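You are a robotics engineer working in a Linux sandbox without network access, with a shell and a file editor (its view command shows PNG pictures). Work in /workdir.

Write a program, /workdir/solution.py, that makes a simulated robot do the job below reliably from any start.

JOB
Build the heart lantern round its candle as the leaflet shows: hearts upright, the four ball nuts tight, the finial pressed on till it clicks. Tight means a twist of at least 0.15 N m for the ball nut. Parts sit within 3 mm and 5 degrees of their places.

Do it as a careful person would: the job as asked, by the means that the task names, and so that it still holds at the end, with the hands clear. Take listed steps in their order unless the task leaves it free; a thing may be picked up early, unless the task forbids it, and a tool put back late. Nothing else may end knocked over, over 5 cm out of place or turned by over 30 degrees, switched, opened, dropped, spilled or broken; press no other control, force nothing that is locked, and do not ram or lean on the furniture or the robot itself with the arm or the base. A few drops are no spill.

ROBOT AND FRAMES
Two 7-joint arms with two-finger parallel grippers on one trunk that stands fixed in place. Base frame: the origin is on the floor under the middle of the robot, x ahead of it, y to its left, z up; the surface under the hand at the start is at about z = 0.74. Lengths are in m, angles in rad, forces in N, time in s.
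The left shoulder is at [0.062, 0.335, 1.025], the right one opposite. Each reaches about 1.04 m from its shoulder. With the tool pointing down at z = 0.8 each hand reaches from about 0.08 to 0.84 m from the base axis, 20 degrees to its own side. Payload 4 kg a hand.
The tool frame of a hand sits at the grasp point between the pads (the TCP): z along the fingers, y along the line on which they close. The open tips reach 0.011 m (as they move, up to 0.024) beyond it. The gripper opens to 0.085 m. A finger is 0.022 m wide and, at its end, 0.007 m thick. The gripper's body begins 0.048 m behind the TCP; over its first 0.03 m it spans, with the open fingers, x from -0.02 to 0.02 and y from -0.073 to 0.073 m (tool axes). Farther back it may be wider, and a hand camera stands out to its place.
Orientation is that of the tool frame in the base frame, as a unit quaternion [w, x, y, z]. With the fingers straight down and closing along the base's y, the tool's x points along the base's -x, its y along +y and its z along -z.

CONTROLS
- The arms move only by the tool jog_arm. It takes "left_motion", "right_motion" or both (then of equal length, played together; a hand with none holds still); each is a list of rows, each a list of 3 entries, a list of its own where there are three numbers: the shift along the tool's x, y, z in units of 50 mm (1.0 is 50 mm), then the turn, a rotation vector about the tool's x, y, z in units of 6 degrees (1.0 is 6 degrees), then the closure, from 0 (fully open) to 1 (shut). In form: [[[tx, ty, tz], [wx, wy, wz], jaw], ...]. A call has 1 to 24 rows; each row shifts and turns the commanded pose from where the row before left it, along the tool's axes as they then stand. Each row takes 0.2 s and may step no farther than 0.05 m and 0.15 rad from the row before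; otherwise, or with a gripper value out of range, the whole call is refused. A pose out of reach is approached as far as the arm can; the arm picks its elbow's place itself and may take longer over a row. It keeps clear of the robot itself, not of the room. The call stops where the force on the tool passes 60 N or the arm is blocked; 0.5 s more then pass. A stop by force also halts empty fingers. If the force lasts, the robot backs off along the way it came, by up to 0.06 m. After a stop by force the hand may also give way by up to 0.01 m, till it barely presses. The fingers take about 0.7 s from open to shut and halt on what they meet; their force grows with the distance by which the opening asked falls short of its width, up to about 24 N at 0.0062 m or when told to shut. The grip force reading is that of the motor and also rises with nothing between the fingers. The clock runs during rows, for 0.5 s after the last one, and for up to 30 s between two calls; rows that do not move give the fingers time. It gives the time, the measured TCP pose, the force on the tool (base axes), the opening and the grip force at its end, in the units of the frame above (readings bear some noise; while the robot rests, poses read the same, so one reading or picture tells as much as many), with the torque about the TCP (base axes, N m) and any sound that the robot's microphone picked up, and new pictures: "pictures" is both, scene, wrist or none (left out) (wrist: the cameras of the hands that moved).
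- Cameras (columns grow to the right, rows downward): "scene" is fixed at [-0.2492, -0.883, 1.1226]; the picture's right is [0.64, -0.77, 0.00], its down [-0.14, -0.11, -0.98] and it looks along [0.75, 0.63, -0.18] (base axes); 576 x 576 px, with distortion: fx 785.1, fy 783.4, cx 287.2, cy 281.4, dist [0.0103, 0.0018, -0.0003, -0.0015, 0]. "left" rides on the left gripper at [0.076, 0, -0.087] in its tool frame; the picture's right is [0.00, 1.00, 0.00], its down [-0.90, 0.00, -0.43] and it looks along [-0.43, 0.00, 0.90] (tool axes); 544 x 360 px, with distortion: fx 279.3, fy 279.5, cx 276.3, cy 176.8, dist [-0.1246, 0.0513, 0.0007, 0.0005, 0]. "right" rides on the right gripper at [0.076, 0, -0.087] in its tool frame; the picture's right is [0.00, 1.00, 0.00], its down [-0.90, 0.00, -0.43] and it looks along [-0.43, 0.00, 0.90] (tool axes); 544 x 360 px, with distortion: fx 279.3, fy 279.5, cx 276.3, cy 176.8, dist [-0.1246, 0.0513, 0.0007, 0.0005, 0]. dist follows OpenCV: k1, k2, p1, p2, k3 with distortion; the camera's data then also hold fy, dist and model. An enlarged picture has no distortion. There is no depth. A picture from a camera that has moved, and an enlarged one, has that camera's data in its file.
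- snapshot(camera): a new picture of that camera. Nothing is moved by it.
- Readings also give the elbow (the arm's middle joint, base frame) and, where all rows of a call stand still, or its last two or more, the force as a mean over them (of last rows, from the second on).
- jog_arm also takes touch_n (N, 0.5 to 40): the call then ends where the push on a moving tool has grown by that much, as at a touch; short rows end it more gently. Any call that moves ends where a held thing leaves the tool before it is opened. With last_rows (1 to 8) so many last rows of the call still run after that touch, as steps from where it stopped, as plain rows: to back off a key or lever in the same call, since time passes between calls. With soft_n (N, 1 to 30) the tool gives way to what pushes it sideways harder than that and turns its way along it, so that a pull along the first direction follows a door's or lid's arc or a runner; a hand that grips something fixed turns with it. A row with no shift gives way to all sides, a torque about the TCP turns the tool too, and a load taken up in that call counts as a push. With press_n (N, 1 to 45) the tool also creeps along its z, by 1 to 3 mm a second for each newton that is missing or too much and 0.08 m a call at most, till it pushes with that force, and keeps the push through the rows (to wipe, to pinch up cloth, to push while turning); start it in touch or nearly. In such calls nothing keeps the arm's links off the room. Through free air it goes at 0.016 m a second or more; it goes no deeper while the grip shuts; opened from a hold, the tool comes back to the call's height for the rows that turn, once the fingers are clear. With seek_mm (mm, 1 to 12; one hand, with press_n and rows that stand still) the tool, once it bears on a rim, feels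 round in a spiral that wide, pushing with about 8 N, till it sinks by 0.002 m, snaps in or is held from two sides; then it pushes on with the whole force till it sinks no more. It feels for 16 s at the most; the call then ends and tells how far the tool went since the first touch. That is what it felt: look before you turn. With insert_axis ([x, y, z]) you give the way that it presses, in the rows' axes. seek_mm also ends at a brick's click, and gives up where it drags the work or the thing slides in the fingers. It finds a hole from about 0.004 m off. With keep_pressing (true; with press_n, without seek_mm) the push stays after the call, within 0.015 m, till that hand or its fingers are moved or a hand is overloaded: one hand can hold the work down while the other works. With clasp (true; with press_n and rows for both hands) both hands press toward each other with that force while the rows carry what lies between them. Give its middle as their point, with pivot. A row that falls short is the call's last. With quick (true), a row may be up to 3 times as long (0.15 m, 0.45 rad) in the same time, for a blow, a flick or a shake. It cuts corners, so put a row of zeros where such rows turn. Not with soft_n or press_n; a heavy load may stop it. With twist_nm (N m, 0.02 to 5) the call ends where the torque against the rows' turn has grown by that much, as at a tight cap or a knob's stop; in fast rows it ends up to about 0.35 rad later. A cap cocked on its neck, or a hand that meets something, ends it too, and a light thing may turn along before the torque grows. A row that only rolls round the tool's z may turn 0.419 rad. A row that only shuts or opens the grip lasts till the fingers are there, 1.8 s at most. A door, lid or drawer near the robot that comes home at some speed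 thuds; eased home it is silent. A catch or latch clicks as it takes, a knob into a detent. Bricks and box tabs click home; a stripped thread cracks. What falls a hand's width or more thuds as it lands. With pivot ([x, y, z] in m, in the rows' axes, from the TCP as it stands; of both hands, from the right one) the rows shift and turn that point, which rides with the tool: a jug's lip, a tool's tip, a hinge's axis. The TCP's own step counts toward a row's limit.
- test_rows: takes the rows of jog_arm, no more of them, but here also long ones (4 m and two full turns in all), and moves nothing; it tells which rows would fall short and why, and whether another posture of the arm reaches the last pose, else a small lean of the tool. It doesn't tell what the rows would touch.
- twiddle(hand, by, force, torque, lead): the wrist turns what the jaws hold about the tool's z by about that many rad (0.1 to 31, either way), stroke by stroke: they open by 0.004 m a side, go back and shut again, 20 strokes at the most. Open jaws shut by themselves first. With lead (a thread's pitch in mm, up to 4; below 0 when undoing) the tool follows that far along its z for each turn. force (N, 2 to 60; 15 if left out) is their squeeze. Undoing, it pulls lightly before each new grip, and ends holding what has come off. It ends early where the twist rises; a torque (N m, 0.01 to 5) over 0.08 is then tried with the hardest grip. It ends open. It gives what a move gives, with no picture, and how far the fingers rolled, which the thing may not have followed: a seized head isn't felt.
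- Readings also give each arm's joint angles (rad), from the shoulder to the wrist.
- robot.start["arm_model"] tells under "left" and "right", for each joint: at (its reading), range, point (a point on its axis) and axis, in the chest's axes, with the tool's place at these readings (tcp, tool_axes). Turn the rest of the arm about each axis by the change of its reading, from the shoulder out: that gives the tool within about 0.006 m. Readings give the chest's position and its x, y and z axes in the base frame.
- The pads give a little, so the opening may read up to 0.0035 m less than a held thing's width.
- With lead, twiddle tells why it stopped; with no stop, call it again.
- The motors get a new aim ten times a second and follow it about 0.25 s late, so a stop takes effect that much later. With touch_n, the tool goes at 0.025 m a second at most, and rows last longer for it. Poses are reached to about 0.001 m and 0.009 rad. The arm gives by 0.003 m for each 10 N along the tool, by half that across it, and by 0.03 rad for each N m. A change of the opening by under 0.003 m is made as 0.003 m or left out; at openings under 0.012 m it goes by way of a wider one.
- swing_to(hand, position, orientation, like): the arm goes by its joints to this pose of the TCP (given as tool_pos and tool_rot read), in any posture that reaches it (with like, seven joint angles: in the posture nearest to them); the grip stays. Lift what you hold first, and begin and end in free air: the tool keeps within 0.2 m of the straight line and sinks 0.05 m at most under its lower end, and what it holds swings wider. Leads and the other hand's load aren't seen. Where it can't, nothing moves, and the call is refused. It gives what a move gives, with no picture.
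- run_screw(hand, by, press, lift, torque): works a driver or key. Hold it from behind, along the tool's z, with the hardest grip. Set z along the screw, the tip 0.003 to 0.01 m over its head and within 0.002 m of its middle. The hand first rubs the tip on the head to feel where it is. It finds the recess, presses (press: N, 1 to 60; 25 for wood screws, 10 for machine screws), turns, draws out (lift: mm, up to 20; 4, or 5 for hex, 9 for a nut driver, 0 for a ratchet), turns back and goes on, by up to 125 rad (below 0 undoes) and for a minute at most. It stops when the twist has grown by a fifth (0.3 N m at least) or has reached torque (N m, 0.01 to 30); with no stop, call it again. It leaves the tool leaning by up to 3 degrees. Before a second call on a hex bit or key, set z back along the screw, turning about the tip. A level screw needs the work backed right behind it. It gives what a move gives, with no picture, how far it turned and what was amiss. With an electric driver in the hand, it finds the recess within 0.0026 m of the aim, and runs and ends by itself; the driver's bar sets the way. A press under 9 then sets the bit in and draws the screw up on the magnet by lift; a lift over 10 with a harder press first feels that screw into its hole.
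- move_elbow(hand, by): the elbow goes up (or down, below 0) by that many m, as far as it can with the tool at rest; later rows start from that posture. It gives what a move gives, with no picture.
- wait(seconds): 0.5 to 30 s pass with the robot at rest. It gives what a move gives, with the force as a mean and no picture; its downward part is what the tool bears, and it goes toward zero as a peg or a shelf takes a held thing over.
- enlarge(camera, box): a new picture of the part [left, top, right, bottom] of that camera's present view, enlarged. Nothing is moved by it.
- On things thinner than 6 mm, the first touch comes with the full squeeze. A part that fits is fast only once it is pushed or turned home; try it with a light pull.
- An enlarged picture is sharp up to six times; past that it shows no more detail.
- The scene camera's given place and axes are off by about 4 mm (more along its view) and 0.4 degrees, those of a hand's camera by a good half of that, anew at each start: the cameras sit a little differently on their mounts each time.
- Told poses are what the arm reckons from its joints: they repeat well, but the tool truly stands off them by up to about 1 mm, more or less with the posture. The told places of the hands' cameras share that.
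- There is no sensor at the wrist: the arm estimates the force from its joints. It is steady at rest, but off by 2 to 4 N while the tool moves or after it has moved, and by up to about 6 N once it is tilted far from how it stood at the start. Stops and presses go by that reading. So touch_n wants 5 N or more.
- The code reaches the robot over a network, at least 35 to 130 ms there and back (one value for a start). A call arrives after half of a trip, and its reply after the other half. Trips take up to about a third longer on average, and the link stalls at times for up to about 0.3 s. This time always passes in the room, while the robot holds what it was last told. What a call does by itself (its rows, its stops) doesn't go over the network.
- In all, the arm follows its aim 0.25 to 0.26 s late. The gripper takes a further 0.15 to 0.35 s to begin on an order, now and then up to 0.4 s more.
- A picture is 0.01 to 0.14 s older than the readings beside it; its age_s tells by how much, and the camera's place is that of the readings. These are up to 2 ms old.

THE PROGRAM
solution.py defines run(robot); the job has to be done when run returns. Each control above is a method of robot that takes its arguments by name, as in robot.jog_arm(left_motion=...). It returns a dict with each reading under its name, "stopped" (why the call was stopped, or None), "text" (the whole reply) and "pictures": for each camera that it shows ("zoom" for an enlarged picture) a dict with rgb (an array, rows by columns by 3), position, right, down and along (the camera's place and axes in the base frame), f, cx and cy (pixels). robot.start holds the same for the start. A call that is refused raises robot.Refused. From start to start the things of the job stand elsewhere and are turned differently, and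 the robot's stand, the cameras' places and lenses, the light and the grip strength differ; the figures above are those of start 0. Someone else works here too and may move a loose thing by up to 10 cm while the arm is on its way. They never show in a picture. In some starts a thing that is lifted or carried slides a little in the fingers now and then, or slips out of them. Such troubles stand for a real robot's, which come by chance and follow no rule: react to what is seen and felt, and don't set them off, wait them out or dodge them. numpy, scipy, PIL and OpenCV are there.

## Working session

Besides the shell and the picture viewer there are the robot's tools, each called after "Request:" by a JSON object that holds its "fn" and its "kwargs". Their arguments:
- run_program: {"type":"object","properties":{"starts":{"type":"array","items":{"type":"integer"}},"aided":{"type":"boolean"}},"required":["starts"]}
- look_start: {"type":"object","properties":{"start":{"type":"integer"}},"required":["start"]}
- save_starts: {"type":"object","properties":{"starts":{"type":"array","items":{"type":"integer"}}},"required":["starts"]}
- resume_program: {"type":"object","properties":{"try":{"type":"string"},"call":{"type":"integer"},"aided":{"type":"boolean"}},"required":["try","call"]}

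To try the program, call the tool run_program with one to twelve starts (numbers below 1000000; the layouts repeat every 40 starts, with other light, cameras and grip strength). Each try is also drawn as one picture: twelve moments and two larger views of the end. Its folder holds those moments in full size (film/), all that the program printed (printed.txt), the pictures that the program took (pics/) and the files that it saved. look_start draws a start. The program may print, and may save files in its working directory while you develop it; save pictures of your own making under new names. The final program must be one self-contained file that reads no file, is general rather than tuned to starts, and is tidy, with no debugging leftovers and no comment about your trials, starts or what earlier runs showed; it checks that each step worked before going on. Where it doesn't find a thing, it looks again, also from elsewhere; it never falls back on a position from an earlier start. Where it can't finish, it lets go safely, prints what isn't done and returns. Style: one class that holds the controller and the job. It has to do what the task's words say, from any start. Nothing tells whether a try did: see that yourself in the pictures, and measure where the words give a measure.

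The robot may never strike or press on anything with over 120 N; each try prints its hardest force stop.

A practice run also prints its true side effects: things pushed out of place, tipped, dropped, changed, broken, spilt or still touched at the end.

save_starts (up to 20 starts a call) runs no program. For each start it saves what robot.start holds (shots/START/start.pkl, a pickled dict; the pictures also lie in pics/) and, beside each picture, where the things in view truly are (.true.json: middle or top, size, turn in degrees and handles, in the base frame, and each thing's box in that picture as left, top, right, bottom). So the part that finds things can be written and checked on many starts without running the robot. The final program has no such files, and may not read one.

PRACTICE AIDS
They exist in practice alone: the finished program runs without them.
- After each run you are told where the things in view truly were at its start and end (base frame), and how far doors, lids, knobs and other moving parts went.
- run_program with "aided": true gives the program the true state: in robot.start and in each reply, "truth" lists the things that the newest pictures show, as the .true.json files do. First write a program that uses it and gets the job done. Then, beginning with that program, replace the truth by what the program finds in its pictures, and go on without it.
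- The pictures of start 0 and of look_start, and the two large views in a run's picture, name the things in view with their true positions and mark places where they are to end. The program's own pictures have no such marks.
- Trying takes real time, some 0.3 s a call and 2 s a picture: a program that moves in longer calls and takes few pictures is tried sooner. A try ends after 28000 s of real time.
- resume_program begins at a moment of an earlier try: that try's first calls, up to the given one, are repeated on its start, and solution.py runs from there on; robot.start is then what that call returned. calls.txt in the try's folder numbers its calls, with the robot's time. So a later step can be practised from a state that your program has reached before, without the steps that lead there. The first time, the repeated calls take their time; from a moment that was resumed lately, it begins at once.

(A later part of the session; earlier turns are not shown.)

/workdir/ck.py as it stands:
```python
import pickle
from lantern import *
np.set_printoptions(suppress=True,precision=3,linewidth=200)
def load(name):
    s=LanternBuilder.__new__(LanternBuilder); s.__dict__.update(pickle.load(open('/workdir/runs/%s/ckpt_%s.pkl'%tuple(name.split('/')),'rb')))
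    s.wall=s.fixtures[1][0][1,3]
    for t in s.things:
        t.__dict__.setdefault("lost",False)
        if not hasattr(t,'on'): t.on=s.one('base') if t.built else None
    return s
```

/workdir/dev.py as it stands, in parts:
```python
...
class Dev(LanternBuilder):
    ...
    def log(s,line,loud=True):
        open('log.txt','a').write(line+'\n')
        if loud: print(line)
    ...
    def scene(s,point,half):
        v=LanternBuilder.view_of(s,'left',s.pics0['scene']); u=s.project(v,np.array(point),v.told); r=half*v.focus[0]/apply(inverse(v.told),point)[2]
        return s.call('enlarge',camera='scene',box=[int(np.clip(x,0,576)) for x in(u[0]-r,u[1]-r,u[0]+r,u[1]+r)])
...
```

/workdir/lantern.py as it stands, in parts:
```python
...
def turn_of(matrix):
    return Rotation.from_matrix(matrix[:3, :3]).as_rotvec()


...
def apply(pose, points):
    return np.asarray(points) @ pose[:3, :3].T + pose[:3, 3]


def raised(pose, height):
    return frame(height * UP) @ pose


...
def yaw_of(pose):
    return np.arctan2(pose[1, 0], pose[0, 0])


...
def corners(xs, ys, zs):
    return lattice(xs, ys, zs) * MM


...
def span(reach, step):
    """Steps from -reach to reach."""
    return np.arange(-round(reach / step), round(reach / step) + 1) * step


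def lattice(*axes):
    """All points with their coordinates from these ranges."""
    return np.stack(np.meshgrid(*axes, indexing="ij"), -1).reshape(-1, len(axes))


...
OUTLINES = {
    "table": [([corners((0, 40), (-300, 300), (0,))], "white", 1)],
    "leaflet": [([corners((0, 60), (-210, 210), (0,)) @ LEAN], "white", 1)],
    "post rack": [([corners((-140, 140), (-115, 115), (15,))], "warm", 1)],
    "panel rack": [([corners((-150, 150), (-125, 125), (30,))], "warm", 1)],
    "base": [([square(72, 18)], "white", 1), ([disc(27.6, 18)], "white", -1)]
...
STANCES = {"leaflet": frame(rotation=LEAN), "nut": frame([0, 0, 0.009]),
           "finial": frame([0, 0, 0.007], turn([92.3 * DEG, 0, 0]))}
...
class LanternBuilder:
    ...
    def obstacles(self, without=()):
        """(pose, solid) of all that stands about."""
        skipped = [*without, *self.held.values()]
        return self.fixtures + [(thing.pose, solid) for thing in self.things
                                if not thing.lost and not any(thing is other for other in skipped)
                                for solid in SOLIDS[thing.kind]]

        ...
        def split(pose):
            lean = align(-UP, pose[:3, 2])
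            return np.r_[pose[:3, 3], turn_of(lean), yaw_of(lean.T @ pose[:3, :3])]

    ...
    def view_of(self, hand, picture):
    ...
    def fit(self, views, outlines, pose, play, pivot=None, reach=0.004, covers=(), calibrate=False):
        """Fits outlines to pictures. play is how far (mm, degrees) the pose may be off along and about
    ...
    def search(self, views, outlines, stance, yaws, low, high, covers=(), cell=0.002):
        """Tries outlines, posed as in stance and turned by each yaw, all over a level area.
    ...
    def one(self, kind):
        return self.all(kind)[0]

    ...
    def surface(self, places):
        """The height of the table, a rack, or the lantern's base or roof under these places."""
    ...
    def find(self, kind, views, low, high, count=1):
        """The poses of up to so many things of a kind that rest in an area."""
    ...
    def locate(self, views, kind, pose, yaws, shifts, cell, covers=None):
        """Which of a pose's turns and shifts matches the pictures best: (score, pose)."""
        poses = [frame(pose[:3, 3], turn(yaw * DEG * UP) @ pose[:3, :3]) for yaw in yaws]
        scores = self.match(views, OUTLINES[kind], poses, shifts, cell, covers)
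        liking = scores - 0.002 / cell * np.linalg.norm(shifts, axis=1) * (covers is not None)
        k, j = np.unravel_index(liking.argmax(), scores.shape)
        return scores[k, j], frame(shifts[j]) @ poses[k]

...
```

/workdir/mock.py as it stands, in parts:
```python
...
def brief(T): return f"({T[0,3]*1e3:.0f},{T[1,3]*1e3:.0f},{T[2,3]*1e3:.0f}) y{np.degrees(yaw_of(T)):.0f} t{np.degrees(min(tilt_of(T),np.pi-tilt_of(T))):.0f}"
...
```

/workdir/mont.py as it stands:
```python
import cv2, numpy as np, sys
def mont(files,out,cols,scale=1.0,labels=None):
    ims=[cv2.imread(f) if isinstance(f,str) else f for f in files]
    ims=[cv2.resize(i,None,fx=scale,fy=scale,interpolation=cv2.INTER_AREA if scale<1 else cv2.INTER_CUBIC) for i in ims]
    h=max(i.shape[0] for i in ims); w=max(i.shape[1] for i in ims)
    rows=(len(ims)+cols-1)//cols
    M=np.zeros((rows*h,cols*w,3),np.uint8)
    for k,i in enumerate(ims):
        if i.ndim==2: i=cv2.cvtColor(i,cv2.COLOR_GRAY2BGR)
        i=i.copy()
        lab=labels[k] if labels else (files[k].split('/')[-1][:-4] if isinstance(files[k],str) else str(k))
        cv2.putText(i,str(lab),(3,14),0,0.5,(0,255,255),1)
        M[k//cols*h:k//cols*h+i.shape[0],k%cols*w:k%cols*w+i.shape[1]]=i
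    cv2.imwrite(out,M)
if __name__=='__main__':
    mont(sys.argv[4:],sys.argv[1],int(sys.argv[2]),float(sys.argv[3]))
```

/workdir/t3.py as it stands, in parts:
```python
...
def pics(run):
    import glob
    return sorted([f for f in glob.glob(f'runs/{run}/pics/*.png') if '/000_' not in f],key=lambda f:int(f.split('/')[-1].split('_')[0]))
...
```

View /workdir/v/c.png

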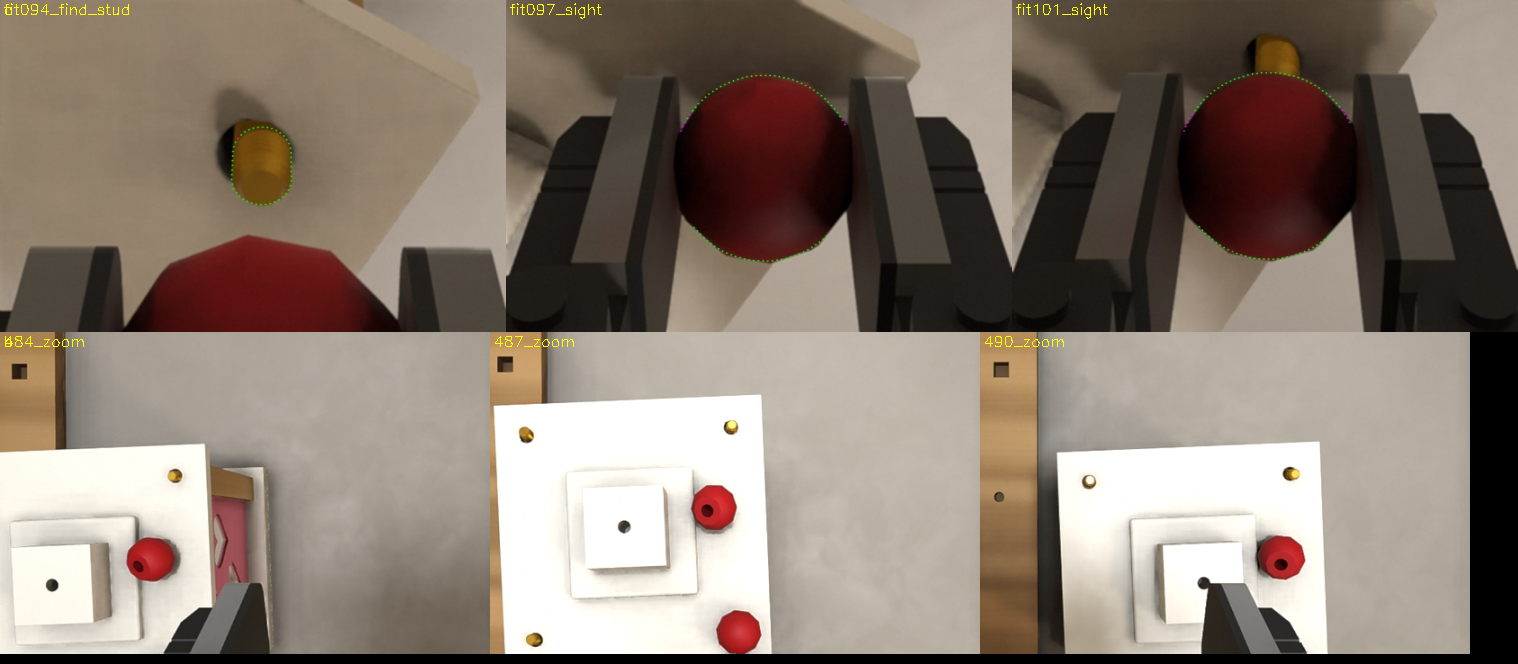

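```bash
cd /workdir/runs/032_start89; python3 ../../mont.py ../../v/a.png 4 0.47 fit095*.jpg fit097*.jpg fit099*.jpg fit101*.jpg; cd /workdir; python3 - <<'E'
import t3,ck,os
from lantern import *
from mock import brief
s=ck.load('032_start89/trouble2'); P=t3.pics('032_start89'); k=P.index('runs/032_start89/pics/484_zoom.png')
V=[]
import json
for f in P[k:k+3]:
    p=json.load(open(f[:-4]+'.json')); p['rgb']=cv2.imread(f)[:,:,::-1]; V.append(s.view_of('right',p))
r=s.one('roof'); print(brief(r.pose))
sc,pose=s.locate(V,'roof',r.pose,range(-10,11,2),lattice(span(.03,.002),span(.03,.002),[0]),.002)
print(sc,brief(pose)); pose,q=s.fit(V,OUTLINES['roof'],pose,(3,3,3,2,2,2)); print(pose[:3,3],np.degrees(turn_of(pose)),q)
E
```

```text
(490,-9,888) y0 t0
0.5020239235203989 (494,-9,888) y2 t0
[ 0.494 -0.01   0.888] [-0.324  0.234  2.142] 0.9390756302521008
```

View /workdir/v/a.png

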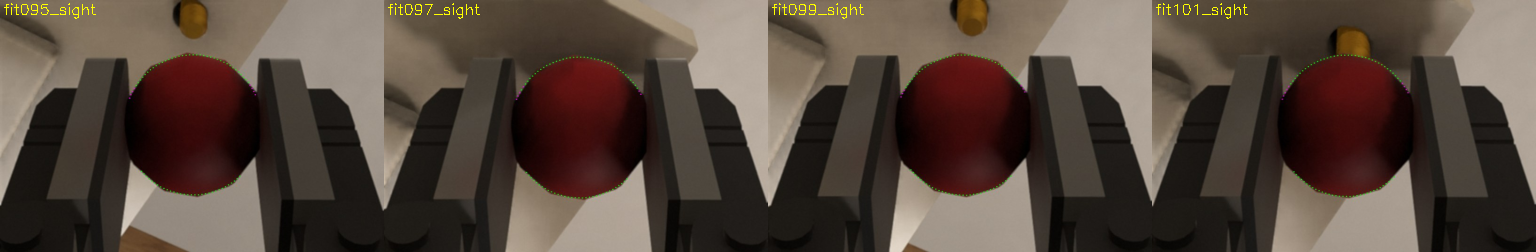

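```bash
cd /workdir; python3 - <<'E'
import t3,ck,os
from lantern import *
from mock import brief
s=ck.load('032_start89/trouble2'); P=t3.pics('032_start89'); k=P.index('runs/032_start89/pics/484_zoom.png')
V=[]
import json
for f in P[k:k+3]:
    p=json.load(open(f[:-4]+'.json')); p['rgb']=cv2.imread(f)[:,:,::-1]; V.append(s.view_of('right',p))
for t in s.things: print(t.kind,brief(t.pose),t.built,t.lost)
pl=np.array([.546,-.064])
print(s.surface(np.array([[.507,-.054]])))
places,scores,best=s.search(V,OUTLINES['nut'],raised(STANCES['nut'],.896),[0],pl-.1,pl+.1,s.obstacles())
i=np.unravel_index(scores.argmax(),scores.shape); print(places[i],scores[i])
print(s.find('nut',V,pl-.14,pl+.14))
E
```

```text
panel rack (566,-421,740) y-1 t0 False False
post rack (545,200,740) y-0 t0 False False
leaflet (775,-53,740) y-10 t31 False False
post (435,-64,746) y0 t0 True False
post (545,-64,746) y90 t0 True False
post (545,46,746) y-180 t0 True False
post (435,46,746) y-90 t0 True False
red panel (545,-9,758) y90 t0 True False
pink panel (490,-64,758) y0 t0 True False
red panel (435,-9,758) y90 t0 True False
pink panel (490,46,758) y-180 t0 True False
roof (490,-9,888) y0 t0 True False
base (490,-9,740) y0 t0 True False
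cup (490,-9,745) y0 t0 True False
candle (490,-9,749) y0 t0 True False
finial (457,180,762) y-120 t88 False False
nut (546,-64,905) y30 t0 False True
nut (580,349,749) y0 t0 False False
nut (435,-64,905) y0 t0 True False
nut (732,119,749) y0 t0 False False
[0.758]
[ 0.506 -0.054] 0.8914592
[]
```

```bash
cd /workdir; grep -n -E "TROUBLE|CKPT|RECOV" runs/032_start84/log.txt | cut -c1-170; n=$(grep -n "CKPT post_2" runs/032_start84/log.txt | cut -d: -f1); sed -n $n,$((n+62))p runs/032_start84/log.txt | cut -c1-150; python3 mont.py v/a.png 3 0.9 runs/032_start84/film/{05,08,11}*.png
```

```text
43:== CKPT finding_the_parts call 51 t 86.0 real 172
89:== CKPT the_base call 92 t 157.4 real 312
112:== CKPT the_cup call 110 t 186.7 real 374
133:== CKPT the_candle call 126 t 210.9 real 427
154:== CKPT post_1 call 142 t 236.5 real 495
175:== CKPT post_2 call 158 t 259.9 real 559
196:== CKPT post_3 call 174 t 283.7 real 628
218:== CKPT post_4 call 191 t 310.9 real 706
238:  TROUBLE #206 the post isn't where it was | stretch>attempt>fit_panel>find_grooves>spot
239:== CKPT trouble1 call 207 t 336.9 real 770
248:  RECOVERED post #207-215 (549.2,35.0,746.0) y-180.0 t0.0 -> (551.0,34.6,746.1) y179.5 t0.0
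251:  TROUBLE #217 the right hand didn't get to its place | fit_panel>find_grooves>carry>settle>travel
252:== CKPT trouble2 call 218 t 355.6 real 820
255:  TROUBLE #220 the right hand didn't get to its place | fit_panel>find_grooves>carry>settle>travel
256:== CKPT trouble3 call 221 t 357.3 real 825
259:  TROUBLE #223 the right hand didn't get to its place | fit_panel>find_grooves>carry>settle>travel
260:== CKPT trouble4 call 224 t 359.0 real 830
263:  TROUBLE #226 the right hand didn't get to its place | fit_panel>find_grooves>carry>settle>travel
264:== CKPT trouble5 call 227 t 360.7 real 836
267:  TROUBLE #229 the right hand didn't get to its place | fit_panel>find_grooves>carry>settle>travel
268:== CKPT trouble call 232 t 362.4 real 842
269:== CKPT end call 232 t 362.4 real 842
== CKPT post_2 call 158 t 259.9 real 559
  #159 t261 l  (546.1,-66.2,942.3) y-90.6 t0.2 F [1.6, -1.9, 0.8] Mz 0.02 w35.2 q-0.2,0.8   
  #160 t264 l  (644.3,278.8,942.6) y-90.2 t0.2 F [3.2, -1.9, 0.3] Mz 0.04 w35.2 q-0.3,1.4   
  locate post 0.68 (644.5,279.1,743.0) y89.9 t0.0
  fit25 spot #161 (644.6,278.9,743.0) y89.2 t0.0 d [ 0.1 -0.2  0. ] q0.87
  #162 t265 l  (644.7,278.5,926.3) y-90.6 t0.2 F [1.4, -2.6, 1.0] Mz 0.05 w35.2 q-0.3,1.4   
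  #163 t267 l  (645.3,278.7,882.4) y-90.6 t0.2 F [1.3, -0.6, -0.7] Mz 0.05 w35.2 q-0.3,1.4 {'touch_n': 8.0}  
  #164 t269 l  (645.2,278.6,882.0) y-90.6 t0.2 F [1.0, -0.6, -0.6] Mz 0.03 w17.9 q-0.3,1.4   
  #165 t270 l  (644.9,278.6,898.6) y-90.6 t0.2 F [1.4, -0.1, -0.1] Mz -0.06 w17.9 q-0.3,1.4   
  #166 t272 l  (644.4,277.9,1029.3) y-90.8 t0.2 F [0.9, -1.7, -0.7] Mz 0.05 w17.9 q-0.3,1.4   
  #167 t275 l  (545.6,43.4,1027.8) y-0.5 t0.1 F [1.6, 0.3, -0.7] Mz 0.08 w17.9 q0.0,-0.5   
  #168 t277 l  (546.0,43.4,908.4) y-0.0 t0.2 F [2.4, -1.3, 0.9] Mz 0.1 w17.9 q0.0,-0.5   
  locate base 0.97 (491.0,-10.9,740.0) y-0.1 t0.0
  fit26 spot #169 (491.1,-11.3,740.0) y-0.2 t0.0 d [ 0.1 -0.3  0. ] q0.99
  fit27 sight #170 (546.4,43.9,769.7) y-180.0 t0.3 d [ 0.6 -0.   0.3] q0.85
  fit28 sight #170 (546.4,43.9,769.7) y-179.9 t0.3 d [ 0.6  0.  -0.3] q0.88
  SIGHT #170 post [ 0.6  0.  -0.3] 0.3deg q0.85
  #171 t279 l  (546.0,43.7,899.9) y0.0 t0.1 F [2.9, -0.9, 0.4] Mz 0.16 w17.9 q0.0,-0.5   
  #172 t280 l  (546.8,43.1,884.9) y0.0 t0.1 F [0.6, -0.4, 9.8] Mz 0.12 w17.9 q0.0,-0.5 {'touch_n': 15}  
  #173 t282 l  (546.6,43.2,885.0) y0.0 t0.1 F [2.6, -1.8, -0.1] Mz 0.11 w35.2 q0.0,-0.5   
  #174 t284 l  (546.2,43.7,928.2) y0.0 t0.1 F [2.4, -1.3, -0.8] Mz 0.02 w35.2 q0.0,-0.5   
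== CKPT post_3 call 174 t 283.7 real 628
  #175 t285 l  (546.4,43.3,942.9) y0.0 t0.1 F [0.6, -2.9, -0.5] Mz -0.01 w35.2 q0.0,-0.5   
  #176 t288 l  (646.1,337.4,942.0) y89.7 t0.2 F [1.3, -1.3, -0.3] Mz 0.21 w35.2 q0.4,-1.4   
  locate post 0.83 (644.7,335.9,743.0) y89.9 t0.0
  fit29 spot #177 (644.6,335.8,743.0) y90.1 t0.0 d [-0.  -0.1  0. ] q0.93
  #178 t290 l  (643.9,334.8,927.4) y90.1 t0.2 F [1.7, -0.8, -0.7] Mz 0.16 w35.2 q0.4,-1.4   
  #179 t292 l  (644.1,334.8,883.2) y90.1 t0.2 F [1.5, -1.2, 1.6] Mz 0.04 w35.2 q0.4,-1.3 {'touch_n': 8.0}  
  #180 t293 l  (644.0,334.8,883.2) y90.1 t0.2 F [1.4, -1.1, 1.7] Mz 0.05 w17.9 q0.4,-1.4   
  #181 t294 l  (644.1,334.7,899.3) y90.1 t0.2 F [2.8, -0.2, 0.0] Mz -0.01 w17.9 q0.4,-1.4   
  #182 t296 l  (643.9,334.8,1031.1) y90.1 t0.2 F [1.9, -1.4, -1.6] Mz 0.09 w17.9 q0.4,-1.4   
  #183 t301 l  (444.5,54.8,1029.6) y-82.9 t0.2 F [2.1, 1.5, -2.3] Mz -0.01 w17.9 q-0.3,0.7   
  #184 t302 l  (436.4,43.8,1028.7) y-89.8 t0.4 F [1.7, 0.1, -1.6] Mz 0.01 w17.9 q-0.3,0.8   
  #185 t304 l  (436.1,43.4,909.1) y-89.8 t0.4 F [1.2, -1.0, -1.4] Mz 0.09 w17.9 q-0.3,0.7   
  locate base 0.98 (491.1,-11.3,740.0) y-0.2 t0.0
  fit30 spot #186 (491.0,-11.6,740.0) y-0.3 t0.0 d [-0.1 -0.3  0. ] q1.00
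  fit31 sight #187 (435.8,43.0,769.5) y-89.8 t0.2 d [-0.6 -0.1  0.2] q0.91
  fit32 sight #187 (435.8,43.0,769.5) y-89.8 t0.2 d [-0.6 -0.1 -0.4] q0.90
  SIGHT #187 post [ 0.1  0.6 -0.2] 0.3deg q0.91
  #188 t306 l  (437.0,45.0,901.9) y-89.8 t0.4 F [1.2, -1.3, -0.8] Mz 0.12 w17.9 q-0.3,0.7   
  #189 t308 l  (440.0,42.4,886.2) y-89.9 t0.7 F [3.5, -2.7, 9.3] Mz 0.06 w17.9 q-0.3,0.7 {'touch_n': 15}  
  #190 t310 l  (439.9,42.5,886.0) y-90.0 t0.8 F [1.5, -1.2, -0.3] Mz 0.07 w35.2 q-0.3,0.7   
  #191 t311 l  (437.8,44.3,930.4) y-90.0 t0.3 F [3.5, -1.2, -1.3] Mz 0.02 w35.2 q-0.3,0.8   
== CKPT post_4 call 191 t 310.9 real 706
  #192 t313 l  (436.0,44.3,1080.4) y-90.0 t0.1 F [1.0, -1.8, 1.0] Mz 0.07 w35.2 q-0.3,0.8   
  #193 t316 l  (452.0,386.4,1079.5) y-0.3 t0.5 F [2.3, -1.2, -2.1] Mz 0.03 w35.2 q0.1,0.2   
  #194 t320 r  (572.9,-457.6,1081.3) y-94.5 t0.2 F [-0.4, 0.2, -1.6] Mz -0.03 w21.2 q0.5,-1.2   
  #195 t322 r  (572.6,-458.4,918.9) y-94.5 t0.2 F [0.0, -0.3, 0.8] Mz 0.06 w20.7 q0.4,-1.2   
  locate red panel 0.69 (606.6,-459.6,743.0) y-93.2 t0.0
  fit33 spot #196 (607.4,-459.8,743.0) y-94.3 t0.0 d [ 0.8 -0.2  0. ] q0.82
  #197 t323 r  (607.1,-459.1,899.2) y-94.3 t0.2 F [0.0, -0.5, 0.9] Mz -0.04 w20.7 q0.4,-1.2   
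  #198 t326 r  (607.3,-459.6,858.0) y-94.3 t0.0 F [0.5, -0.2, 1.3] Mz 0.01 w20.7 q0.4,-1.2 {'touch_n': 8.0}  
  #199 t327 r  (607.2,-459.7,857.5) y-94.3 t0.2 F [0.1, 0.4, 1.0] Mz 0.05 w3.9 q0.4,-1.2   
  #200 t328 r  (607.0,-459.0,888.8) y-94.3 t0.2 F [0.1, 0.5, -0.5] Mz -0.01 w3.9 q0.4,-1.2   
  #201 t330 r  (607.3,-459.3,1055.0) y-94.5 t0.0 F [0.5, 0.4, -0.6] Mz -0.06 w3.9 q0.4,-1.3   
  #202 t336 r  (515.3,-28.6,1054.1) y83.8 t0.3 F [0.0, -0.2, 0.0] Mz -0.16 w3.9 q-0.3,0.8   
  #203 t337 r  (511.7,-11.2,1054.1) y91.5 t0.1 F [0.0, 0.2, -0.7] Mz 0.05 w3.9 q-0.3,0.9   
  locate base 0.94 (494.6,-20.0,740.0) y-0.3 t0.0
  fit34 spot #204 (494.2,-20.0,740.0) y0.0 t0.0 d [-0.5  0.   0. ] q0.89
  locate post 0.89 (550.2,-75.0,746.0) y90.0 t0.0
  fit35 spot #205 (550.2,-75.3,746.0) y90.1 t0.0 d [ 0.1 -0.3  0. ] q0.89
  locate post 0.11 (552.2,31.0,746.0) y174.0 t0.0
  fit36 spot #206 (551.8,30.7,746.0) y171.9 t0.0 d [-0.3 -0.3  0. ] q0.10
```

View /workdir/v/a.png

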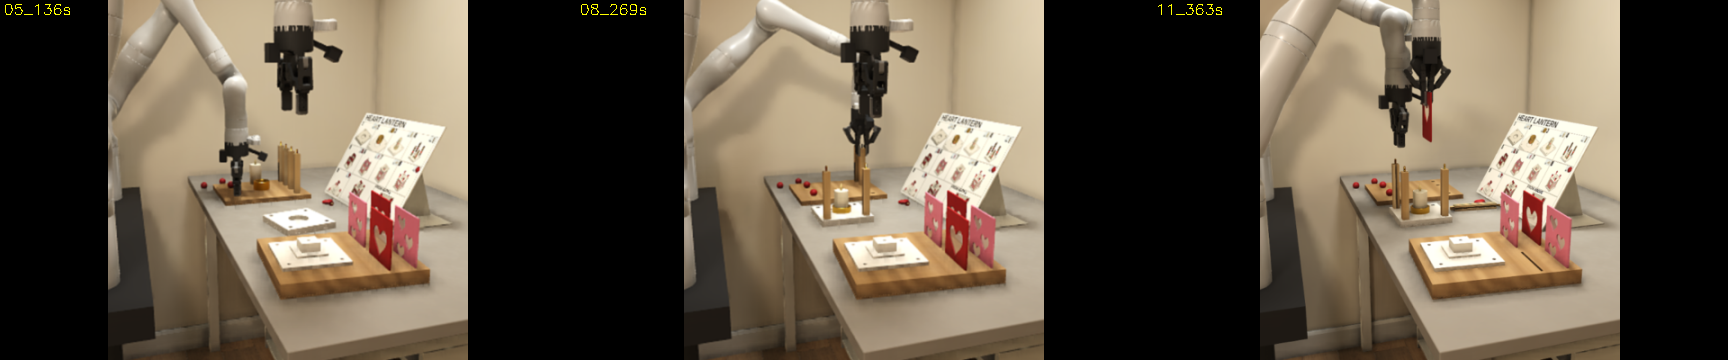

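```bash
cd /workdir; ls runs/032_start84/film; cd runs/032_start84; python3 - <<'E'
import cv2,glob,numpy as np
a=[cv2.resize(cv2.imread(f)[130:300,:300] if 0 else cv2.imread(f),None,fx=1,fy=1) for f in sorted(glob.glob('film/*.png'))[9:11]]
print(a[0].shape)
h,w=a[0].shape[:2]
a=[cv2.resize(x[int(h*.35):int(h*.7),int(w*.3):int(w*.75)],(760,int(760*.35*h/(.45*w))),interpolation=cv2.INTER_CUBIC) for x in a]
b=[cv2.resize(cv2.imread(glob.glob(f'fit{n:03d}*')[0]),(506,332)) for n in (26,30,34)]
B=np.hstack(b); A=np.hstack(a)[:,:B.shape[1]]
cv2.imwrite('../../v/a.png',np.vstack([A,B]))
E
```

```text
00_0s.png
01_32s.png
02_63s.png
03_84s.png
04_108s.png
05_136s.png
06_169s.png
07_217s.png
08_269s.png
09_320s.png
10_357s.png
11_363s.png
(400, 640, 3)
```

View /workdir/v/a.png

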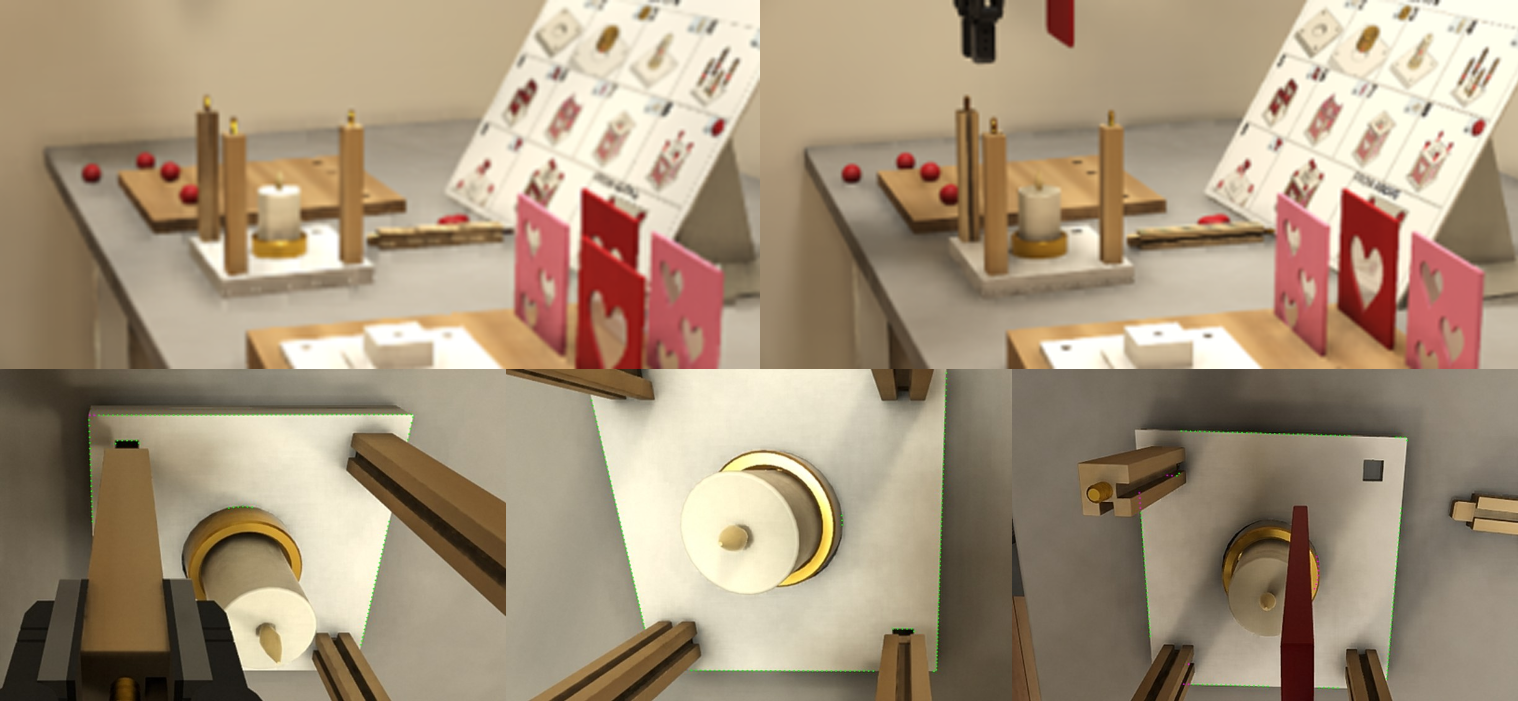

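```bash
cd /workdir
python3 - <<'E'
import glob,ck
from lantern import *
ims=[]
for f in sorted(glob.glob('runs/03[12]_start*/ckpt_post_4.pkl')):
    run=f.split('/')[1]; s=ck.load(run+'/post_4'); b=s.one('base'); r=s.one('panel rack'); p=s.one('post rack')
    C=apply(r.pose,corners((-150,150),(-125,125),(0,))); D=apply(p.pose,corners((-140,140),(-115,115),(0,)))
    print(run,'front %.3f'%s.front,'base',b.pose[:2,3],'lane R %.0f'%((b.pose[1,3]-.072-C[:,1].max())*1e3),'lane L %.0f'%((D[:,1].min()-b.pose[1,3]-.072)*1e3),'rack front gap %.0f'%((C[:,0].min()-s.front)*1e3),'rack y %.3f..%.3f yaw %.0f'%(C[:,1].min(),C[:,1].max(),np.degrees(yaw_of(r.pose))),'leaflet',s.one('leaflet').pose[:2,3])
E
for r in 028_start8 028_start15 028_start18 031_start19 031_start44 032_start83 032_start91; do grep -h TROUBLE runs/$r/log.txt | head -1 | cut -c1-120; done
```

```text
031_start0 front 0.445 base [0.526 0.001] lane R 92 lane L 82 rack front gap 49 rack y -0.431..-0.163 yaw 4 leaflet [ 0.863 -0.031]
031_start10 front 0.447 base [0.528 0.002] lane R 190 lane L 79 rack front gap 60 rack y -0.512..-0.260 yaw -0 leaflet [ 0.857 -0.013]
031_start13 front 0.447 base [ 0.527 -0.001] lane R 171 lane L 63 rack front gap 28 rack y -0.524..-0.243 yaw 6 leaflet [ 0.835 -0.089]
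031_start16 front 0.445 base [0.525 0.029] lane R 7 lane L 185 rack front gap 44 rack y -0.325..-0.050 yaw 5 leaflet [0.841 0.087]
031_start19 front 0.399 base [ 0.491 -0.001] lane R 205 lane L 52 rack front gap 31 rack y -0.580..-0.278 yaw 11 leaflet [ 0.839 -0.077]
031_start41 front 0.347 base [ 0.489 -0.001] lane R 122 lane L 105 rack front gap 46 rack y -0.460..-0.196 yaw -3 leaflet [ 0.763 -0.049]
031_start43 front 0.395 base [ 0.499 -0.   ] lane R 25 lane L 180 rack front gap 42 rack y -0.387..-0.098 yaw -8 leaflet [0.835 0.051]
031_start44 front 0.347 base [ 0.49 -0.01] lane R 172 lane L 73 rack front gap 36 rack y -0.528..-0.254 yaw -5 leaflet [ 0.759 -0.029]
031_start46 front 0.351 base [0.492 0.009] lane R 92 lane L 153 rack front gap 29 rack y -0.453..-0.155 yaw 10 leaflet [0.705 0.189]
031_start47 front 0.395 base [ 0.5   -0.001] lane R 48 lane L 173 rack front gap 62 rack y -0.379..-0.121 yaw -2 leaflet [0.755 0.163]
031_start51 front 0.445 base [0.526 0.   ] lane R 159 lane L 42 rack front gap 43 rack y -0.517..-0.231 yaw 7 leaflet [ 0.847 -0.093]
031_start54 front 0.449 base [ 0.53 -0.  ] lane R 29 lane L 162 rack front gap 15 rack y -0.405..-0.102 yaw 11 leaflet [0.893 0.043]
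032_start80 front 0.449 base [ 0.533 -0.003] lane R 87 lane L 85 rack front gap 46 rack y -0.430..-0.163 yaw 3 leaflet [ 0.863 -0.029]
032_start81 front 0.347 base [ 0.49  -0.001] lane R 122 lane L 107 rack front gap 50 rack y -0.458..-0.195 yaw -2 leaflet [ 0.765 -0.045]
032_start82 front 0.347 base [ 0.49  -0.001] lane R 97 lane L 110 rack front gap 29 rack y -0.480..-0.170 yaw 13 leaflet [ 0.777 -0.041]
032_start84 front 0.345 base [ 0.491 -0.012] lane R 173 lane L 73 rack front gap 37 rack y -0.528..-0.256 yaw -4 leaflet [ 0.755 -0.029]
032_start85 front 0.399 base [ 0.49 -0.  ] lane R 149 lane L 117 rack front gap 70 rack y -0.474..-0.221 yaw 1 leaflet [ 0.807 -0.289]
032_start86 front 0.349 base [0.489 0.009] lane R 93 lane L 152 rack front gap 32 rack y -0.454..-0.156 yaw 10 leaflet [0.785 0.037]
032_start87 front 0.399 base [ 0.501 -0.001] lane R 48 lane L 172 rack front gap 58 rack y -0.379..-0.121 yaw -1 leaflet [0.821 0.075]
032_start88 front 0.345 base [ 0.49  -0.008] lane R 168 lane L 72 rack front gap 72 rack y -0.502..-0.248 yaw 1 leaflet [ 0.775 -0.091]
032_start89 front 0.347 base [ 0.49 -0.01] lane R 209 lane L 23 rack front gap 63 rack y -0.549..-0.292 yaw -1 leaflet [ 0.775 -0.053]
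032_start90 front 0.447 base [0.53 0.  ] lane R 187 lane L 79 rack front gap 59 rack y -0.510..-0.259 yaw -0 leaflet [ 0.859 -0.019]
032_start91 front 0.449 base [0.53 0.  ] lane R 158 lane L 41 rack front gap 42 rack y -0.516..-0.230 yaw 7 leaflet [ 0.779 -0.029]
  TROUBLE #168 the post slipped from the fingers | carry>settle>travel>follow>check_hold
  TROUBLE #224 the pink panel slipped from the fingers | carry>settle>travel>follow>check_hold
  TROUBLE #154 the post slipped from the fingers | carry>settle>travel>follow>check_hold
  TROUBLE #76 the nut isn't where it was | put_aside>shift>take>grasp>spot
  TROUBLE #235 the red panel slipped from the fingers | carry>settle>travel>follow>check_hold
  TROUBLE #75 the nut isn't where it was | put_aside>shift>take>grasp>spot
  TROUBLE #80 the base isn't where it was | stretch>attempt>place_base>grasp>spot
```

```bash
cd /workdir; python3 - <<'E'
import t3,re,os,glob
fs=[]
for r in '028_start8 028_start15 028_start18 031_start19 031_start44 032_start83 032_start91'.split():
    P=t3.pics(r); L=open(f'runs/{r}/log.txt').read()
    n=int(re.search(r'TROUBLE #(\d+) the .* slipped',L).group(1))
    after=[p for p in P if int(p.split('/')[-1].split('_')[0])>n]
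    # first scene picture after the slip marks the regroup
    k=[i for i,p in enumerate(P) if 'scene' in p and int(p.split('/')[-1].split('_')[0])>n][0]
    print(r,P[k:k+4]); fs+=P[k+2:k+3]
    os.system(f'cp {P[k+2]} v/f_{r}.png')
os.system('python3 mont.py v/a.png 4 0.72 v/f_0*.png')
E
```

```text
028_start8 ['runs/028_start8/pics/200_scene.png', 'runs/028_start8/pics/203_zoom.png', 'runs/028_start8/pics/206_zoom.png', 'runs/028_start8/pics/209_zoom.png']
028_start15 ['runs/028_start15/pics/263_scene.png', 'runs/028_start15/pics/266_zoom.png', 'runs/028_start15/pics/269_zoom.png', 'runs/028_start15/pics/272_zoom.png']
028_start18 ['runs/028_start18/pics/185_scene.png', 'runs/028_start18/pics/188_zoom.png', 'runs/028_start18/pics/191_zoom.png', 'runs/028_start18/pics/194_zoom.png']
031_start19 ['runs/031_start19/pics/343_scene.png', 'runs/031_start19/pics/346_zoom.png', 'runs/031_start19/pics/349_zoom.png', 'runs/031_start19/pics/352_zoom.png']
031_start44 ['runs/031_start44/pics/274_scene.png', 'runs/031_start44/pics/277_zoom.png', 'runs/031_start44/pics/280_zoom.png', 'runs/031_start44/pics/283_zoom.png']
032_start83 ['runs/032_start83/pics/210_scene.png', 'runs/032_start83/pics/213_zoom.png', 'runs/032_start83/pics/216_zoom.png', 'runs/032_start83/pics/219_zoom.png']
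032_start91 ['runs/032_start91/pics/326_scene.png', 'runs/032_start91/pics/329_zoom.png', 'runs/032_start91/pics/332_zoom.png', 'runs/032_start91/pics/335_zoom.png']
```

View /workdir/v/a.png

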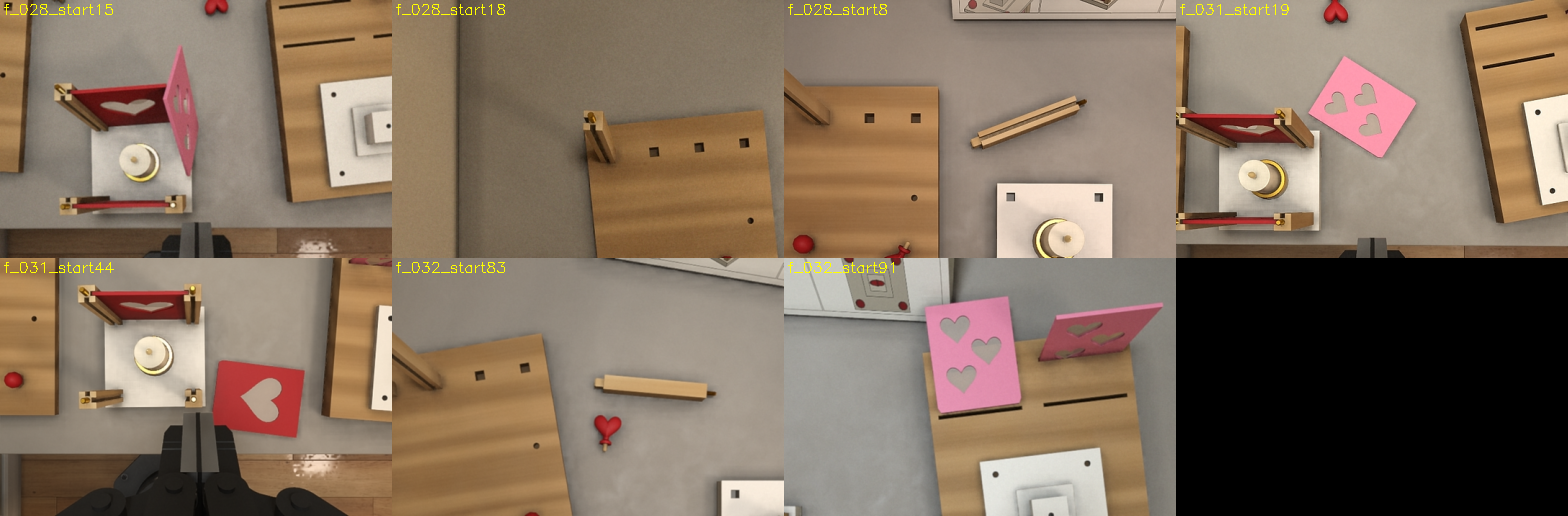

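```bash
cd /workdir; cat t15.py; echo ------; cat t16.py; cat ed.py build.py
```

```text
from t4 import *
import time
for k in range(20):
    if glob.glob(f'runs/*_start{k}/survey.pkl'): V=sv.load(k)
    elif glob.glob(f'runs/025_start{k}'): V=fviews(fits(f'025_start{k}')[3])
    else: continue
    s=LanternBuilder.__new__(LanternBuilder); s.held={'left':None,'right':None}; t0=time.time()
    m=s.take_stock(V); line=f'{k} {m} {time.time()-t0:.0f}s'
    for kind in('candle','cup','finial','nut'):
        T=tr(k,kind)
        e=[min([np.linalg.norm(t.pose[:2,3]-x['centre'][:2]) for x in T] or [9])*1e3 for t in s.all(kind)]
        line+=f' {kind} {np.round(e).astype(int)}'
    print(line)
------
from ck import *
import time
for k,name in ((10,'trouble'),(16,'trouble')):
    s=load(f'028_start{k}/{name}'); b=s.one('base')
    for t in s.things:
        if t.kind.endswith(' panel') and not t.built:
            for side in ((0,2) if 'pink' in t.kind else (1,3)):
                seat=frame(yaw=QUARTERS[side]) @ frame([0, -0.055, 0.018]); t0=time.time()
                m,h,g=s.plan('right',t,[b.pose@seat])
                print(k,t.kind,side,round(m,2),None if h is None else (h[:3,3]*1e3,(np.pi-tilt_of(h))/DEG),round(time.time()-t0,2))
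s=load('028_start13/trouble'); f=s.one('finial'); place=s.free_place(f)
for hand in HANDS: m,h,g=s.plan(hand,f,[place@frame(yaw=y)@STANCES['finial'] for y in ALL_ROUND[::2]]); print(m,h, h is not None and girth('finial',h))
import re
def sub(f,a,b,n=1):
    s=open(f).read(); assert s.count(a)>=1,(f,a)
    if n==1: assert s.count(a)==1,(f,a,s.count(a))
    open(f,'w').write(s.replace(a,b))
def between(f,a,b,new):
    s=open(f).read(); i=s.index(a); j=s.index(b,i) if b else len(s); open(f,'w').write(s[:i]+new+s[j:])
H,K,M,V,F,G,J,T,R=['/workdir/src/%s.py'%n for n in '10_head 20_kit 30_motion 40_vision 50_find 60_handle 70_job 80_top 90_run'.split()]
import glob,sys
src=''.join(open(f).read() for f in sorted(glob.glob('/workdir/src/*.py')))
open('/workdir/lantern.py','w').write(src)
if len(sys.argv)>1:
    src+='\n\n'+open('/workdir/dev.py').read()+'\n\n'+open(sys.argv[1]).read()
open('/workdir/solution.py','w').write(src)
compile(src,'solution.py','exec')
```

```bash
cd /workdir; grep -l differential *.py; for f in $(grep -l differential *.py); do echo "--- $f"; cat $f; done; python3 - <<'E'
import json,glob
d=json.load(open(glob.glob('/workdir/shots/4/pics/*scene.true.json')[0]))
print(json.dumps(d)[:900])
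E
```

```text
{"time_s": 0.0, "things": [{"name": "lantern base", "centre": [0.559, -0.103, 0.749], "size": [0.144, 0.144, 0.018], "yaw": -169.0, "tilt": 0, "foot_top_z": [0.74, 0.758], "box": [232, 317, 357, 376]}, {"name": "corner post", "centre": [0.645, 0.337, 0.821], "size": [0.018, 0.018, 0.156], "yaw": -90.0, "tilt": 0, "foot_top_z": [0.743, 0.899], "box": [275, 224, 281, 264]}, {"name": "red heart panel", "centre": [0.673, -0.339, 0.807], "size": [0.101, 0.004, 0.128], "yaw": -94.0, "tilt": 0, "foot_top_z": [0.743, 0.871], "box": [416, 301, 454, 402]}, {"name": "corner post", "centre": [0.645, 0.279, 0.821], "size": [0.018, 0.018, 0.156], "yaw": -90.0, "tilt": 0, "foot_top_z": [0.743, 0.899], "box": [281, 202, 291, 272]}, {"name": "pink heart panel", "centre": [0.664, -0.466, 0.807], "size": [0.101, 0.004, 0.128], "yaw": -94.0, "tilt": 0, "foot_top_z": [0.743, 0.871], "box": [454, 339, 510, 47
```

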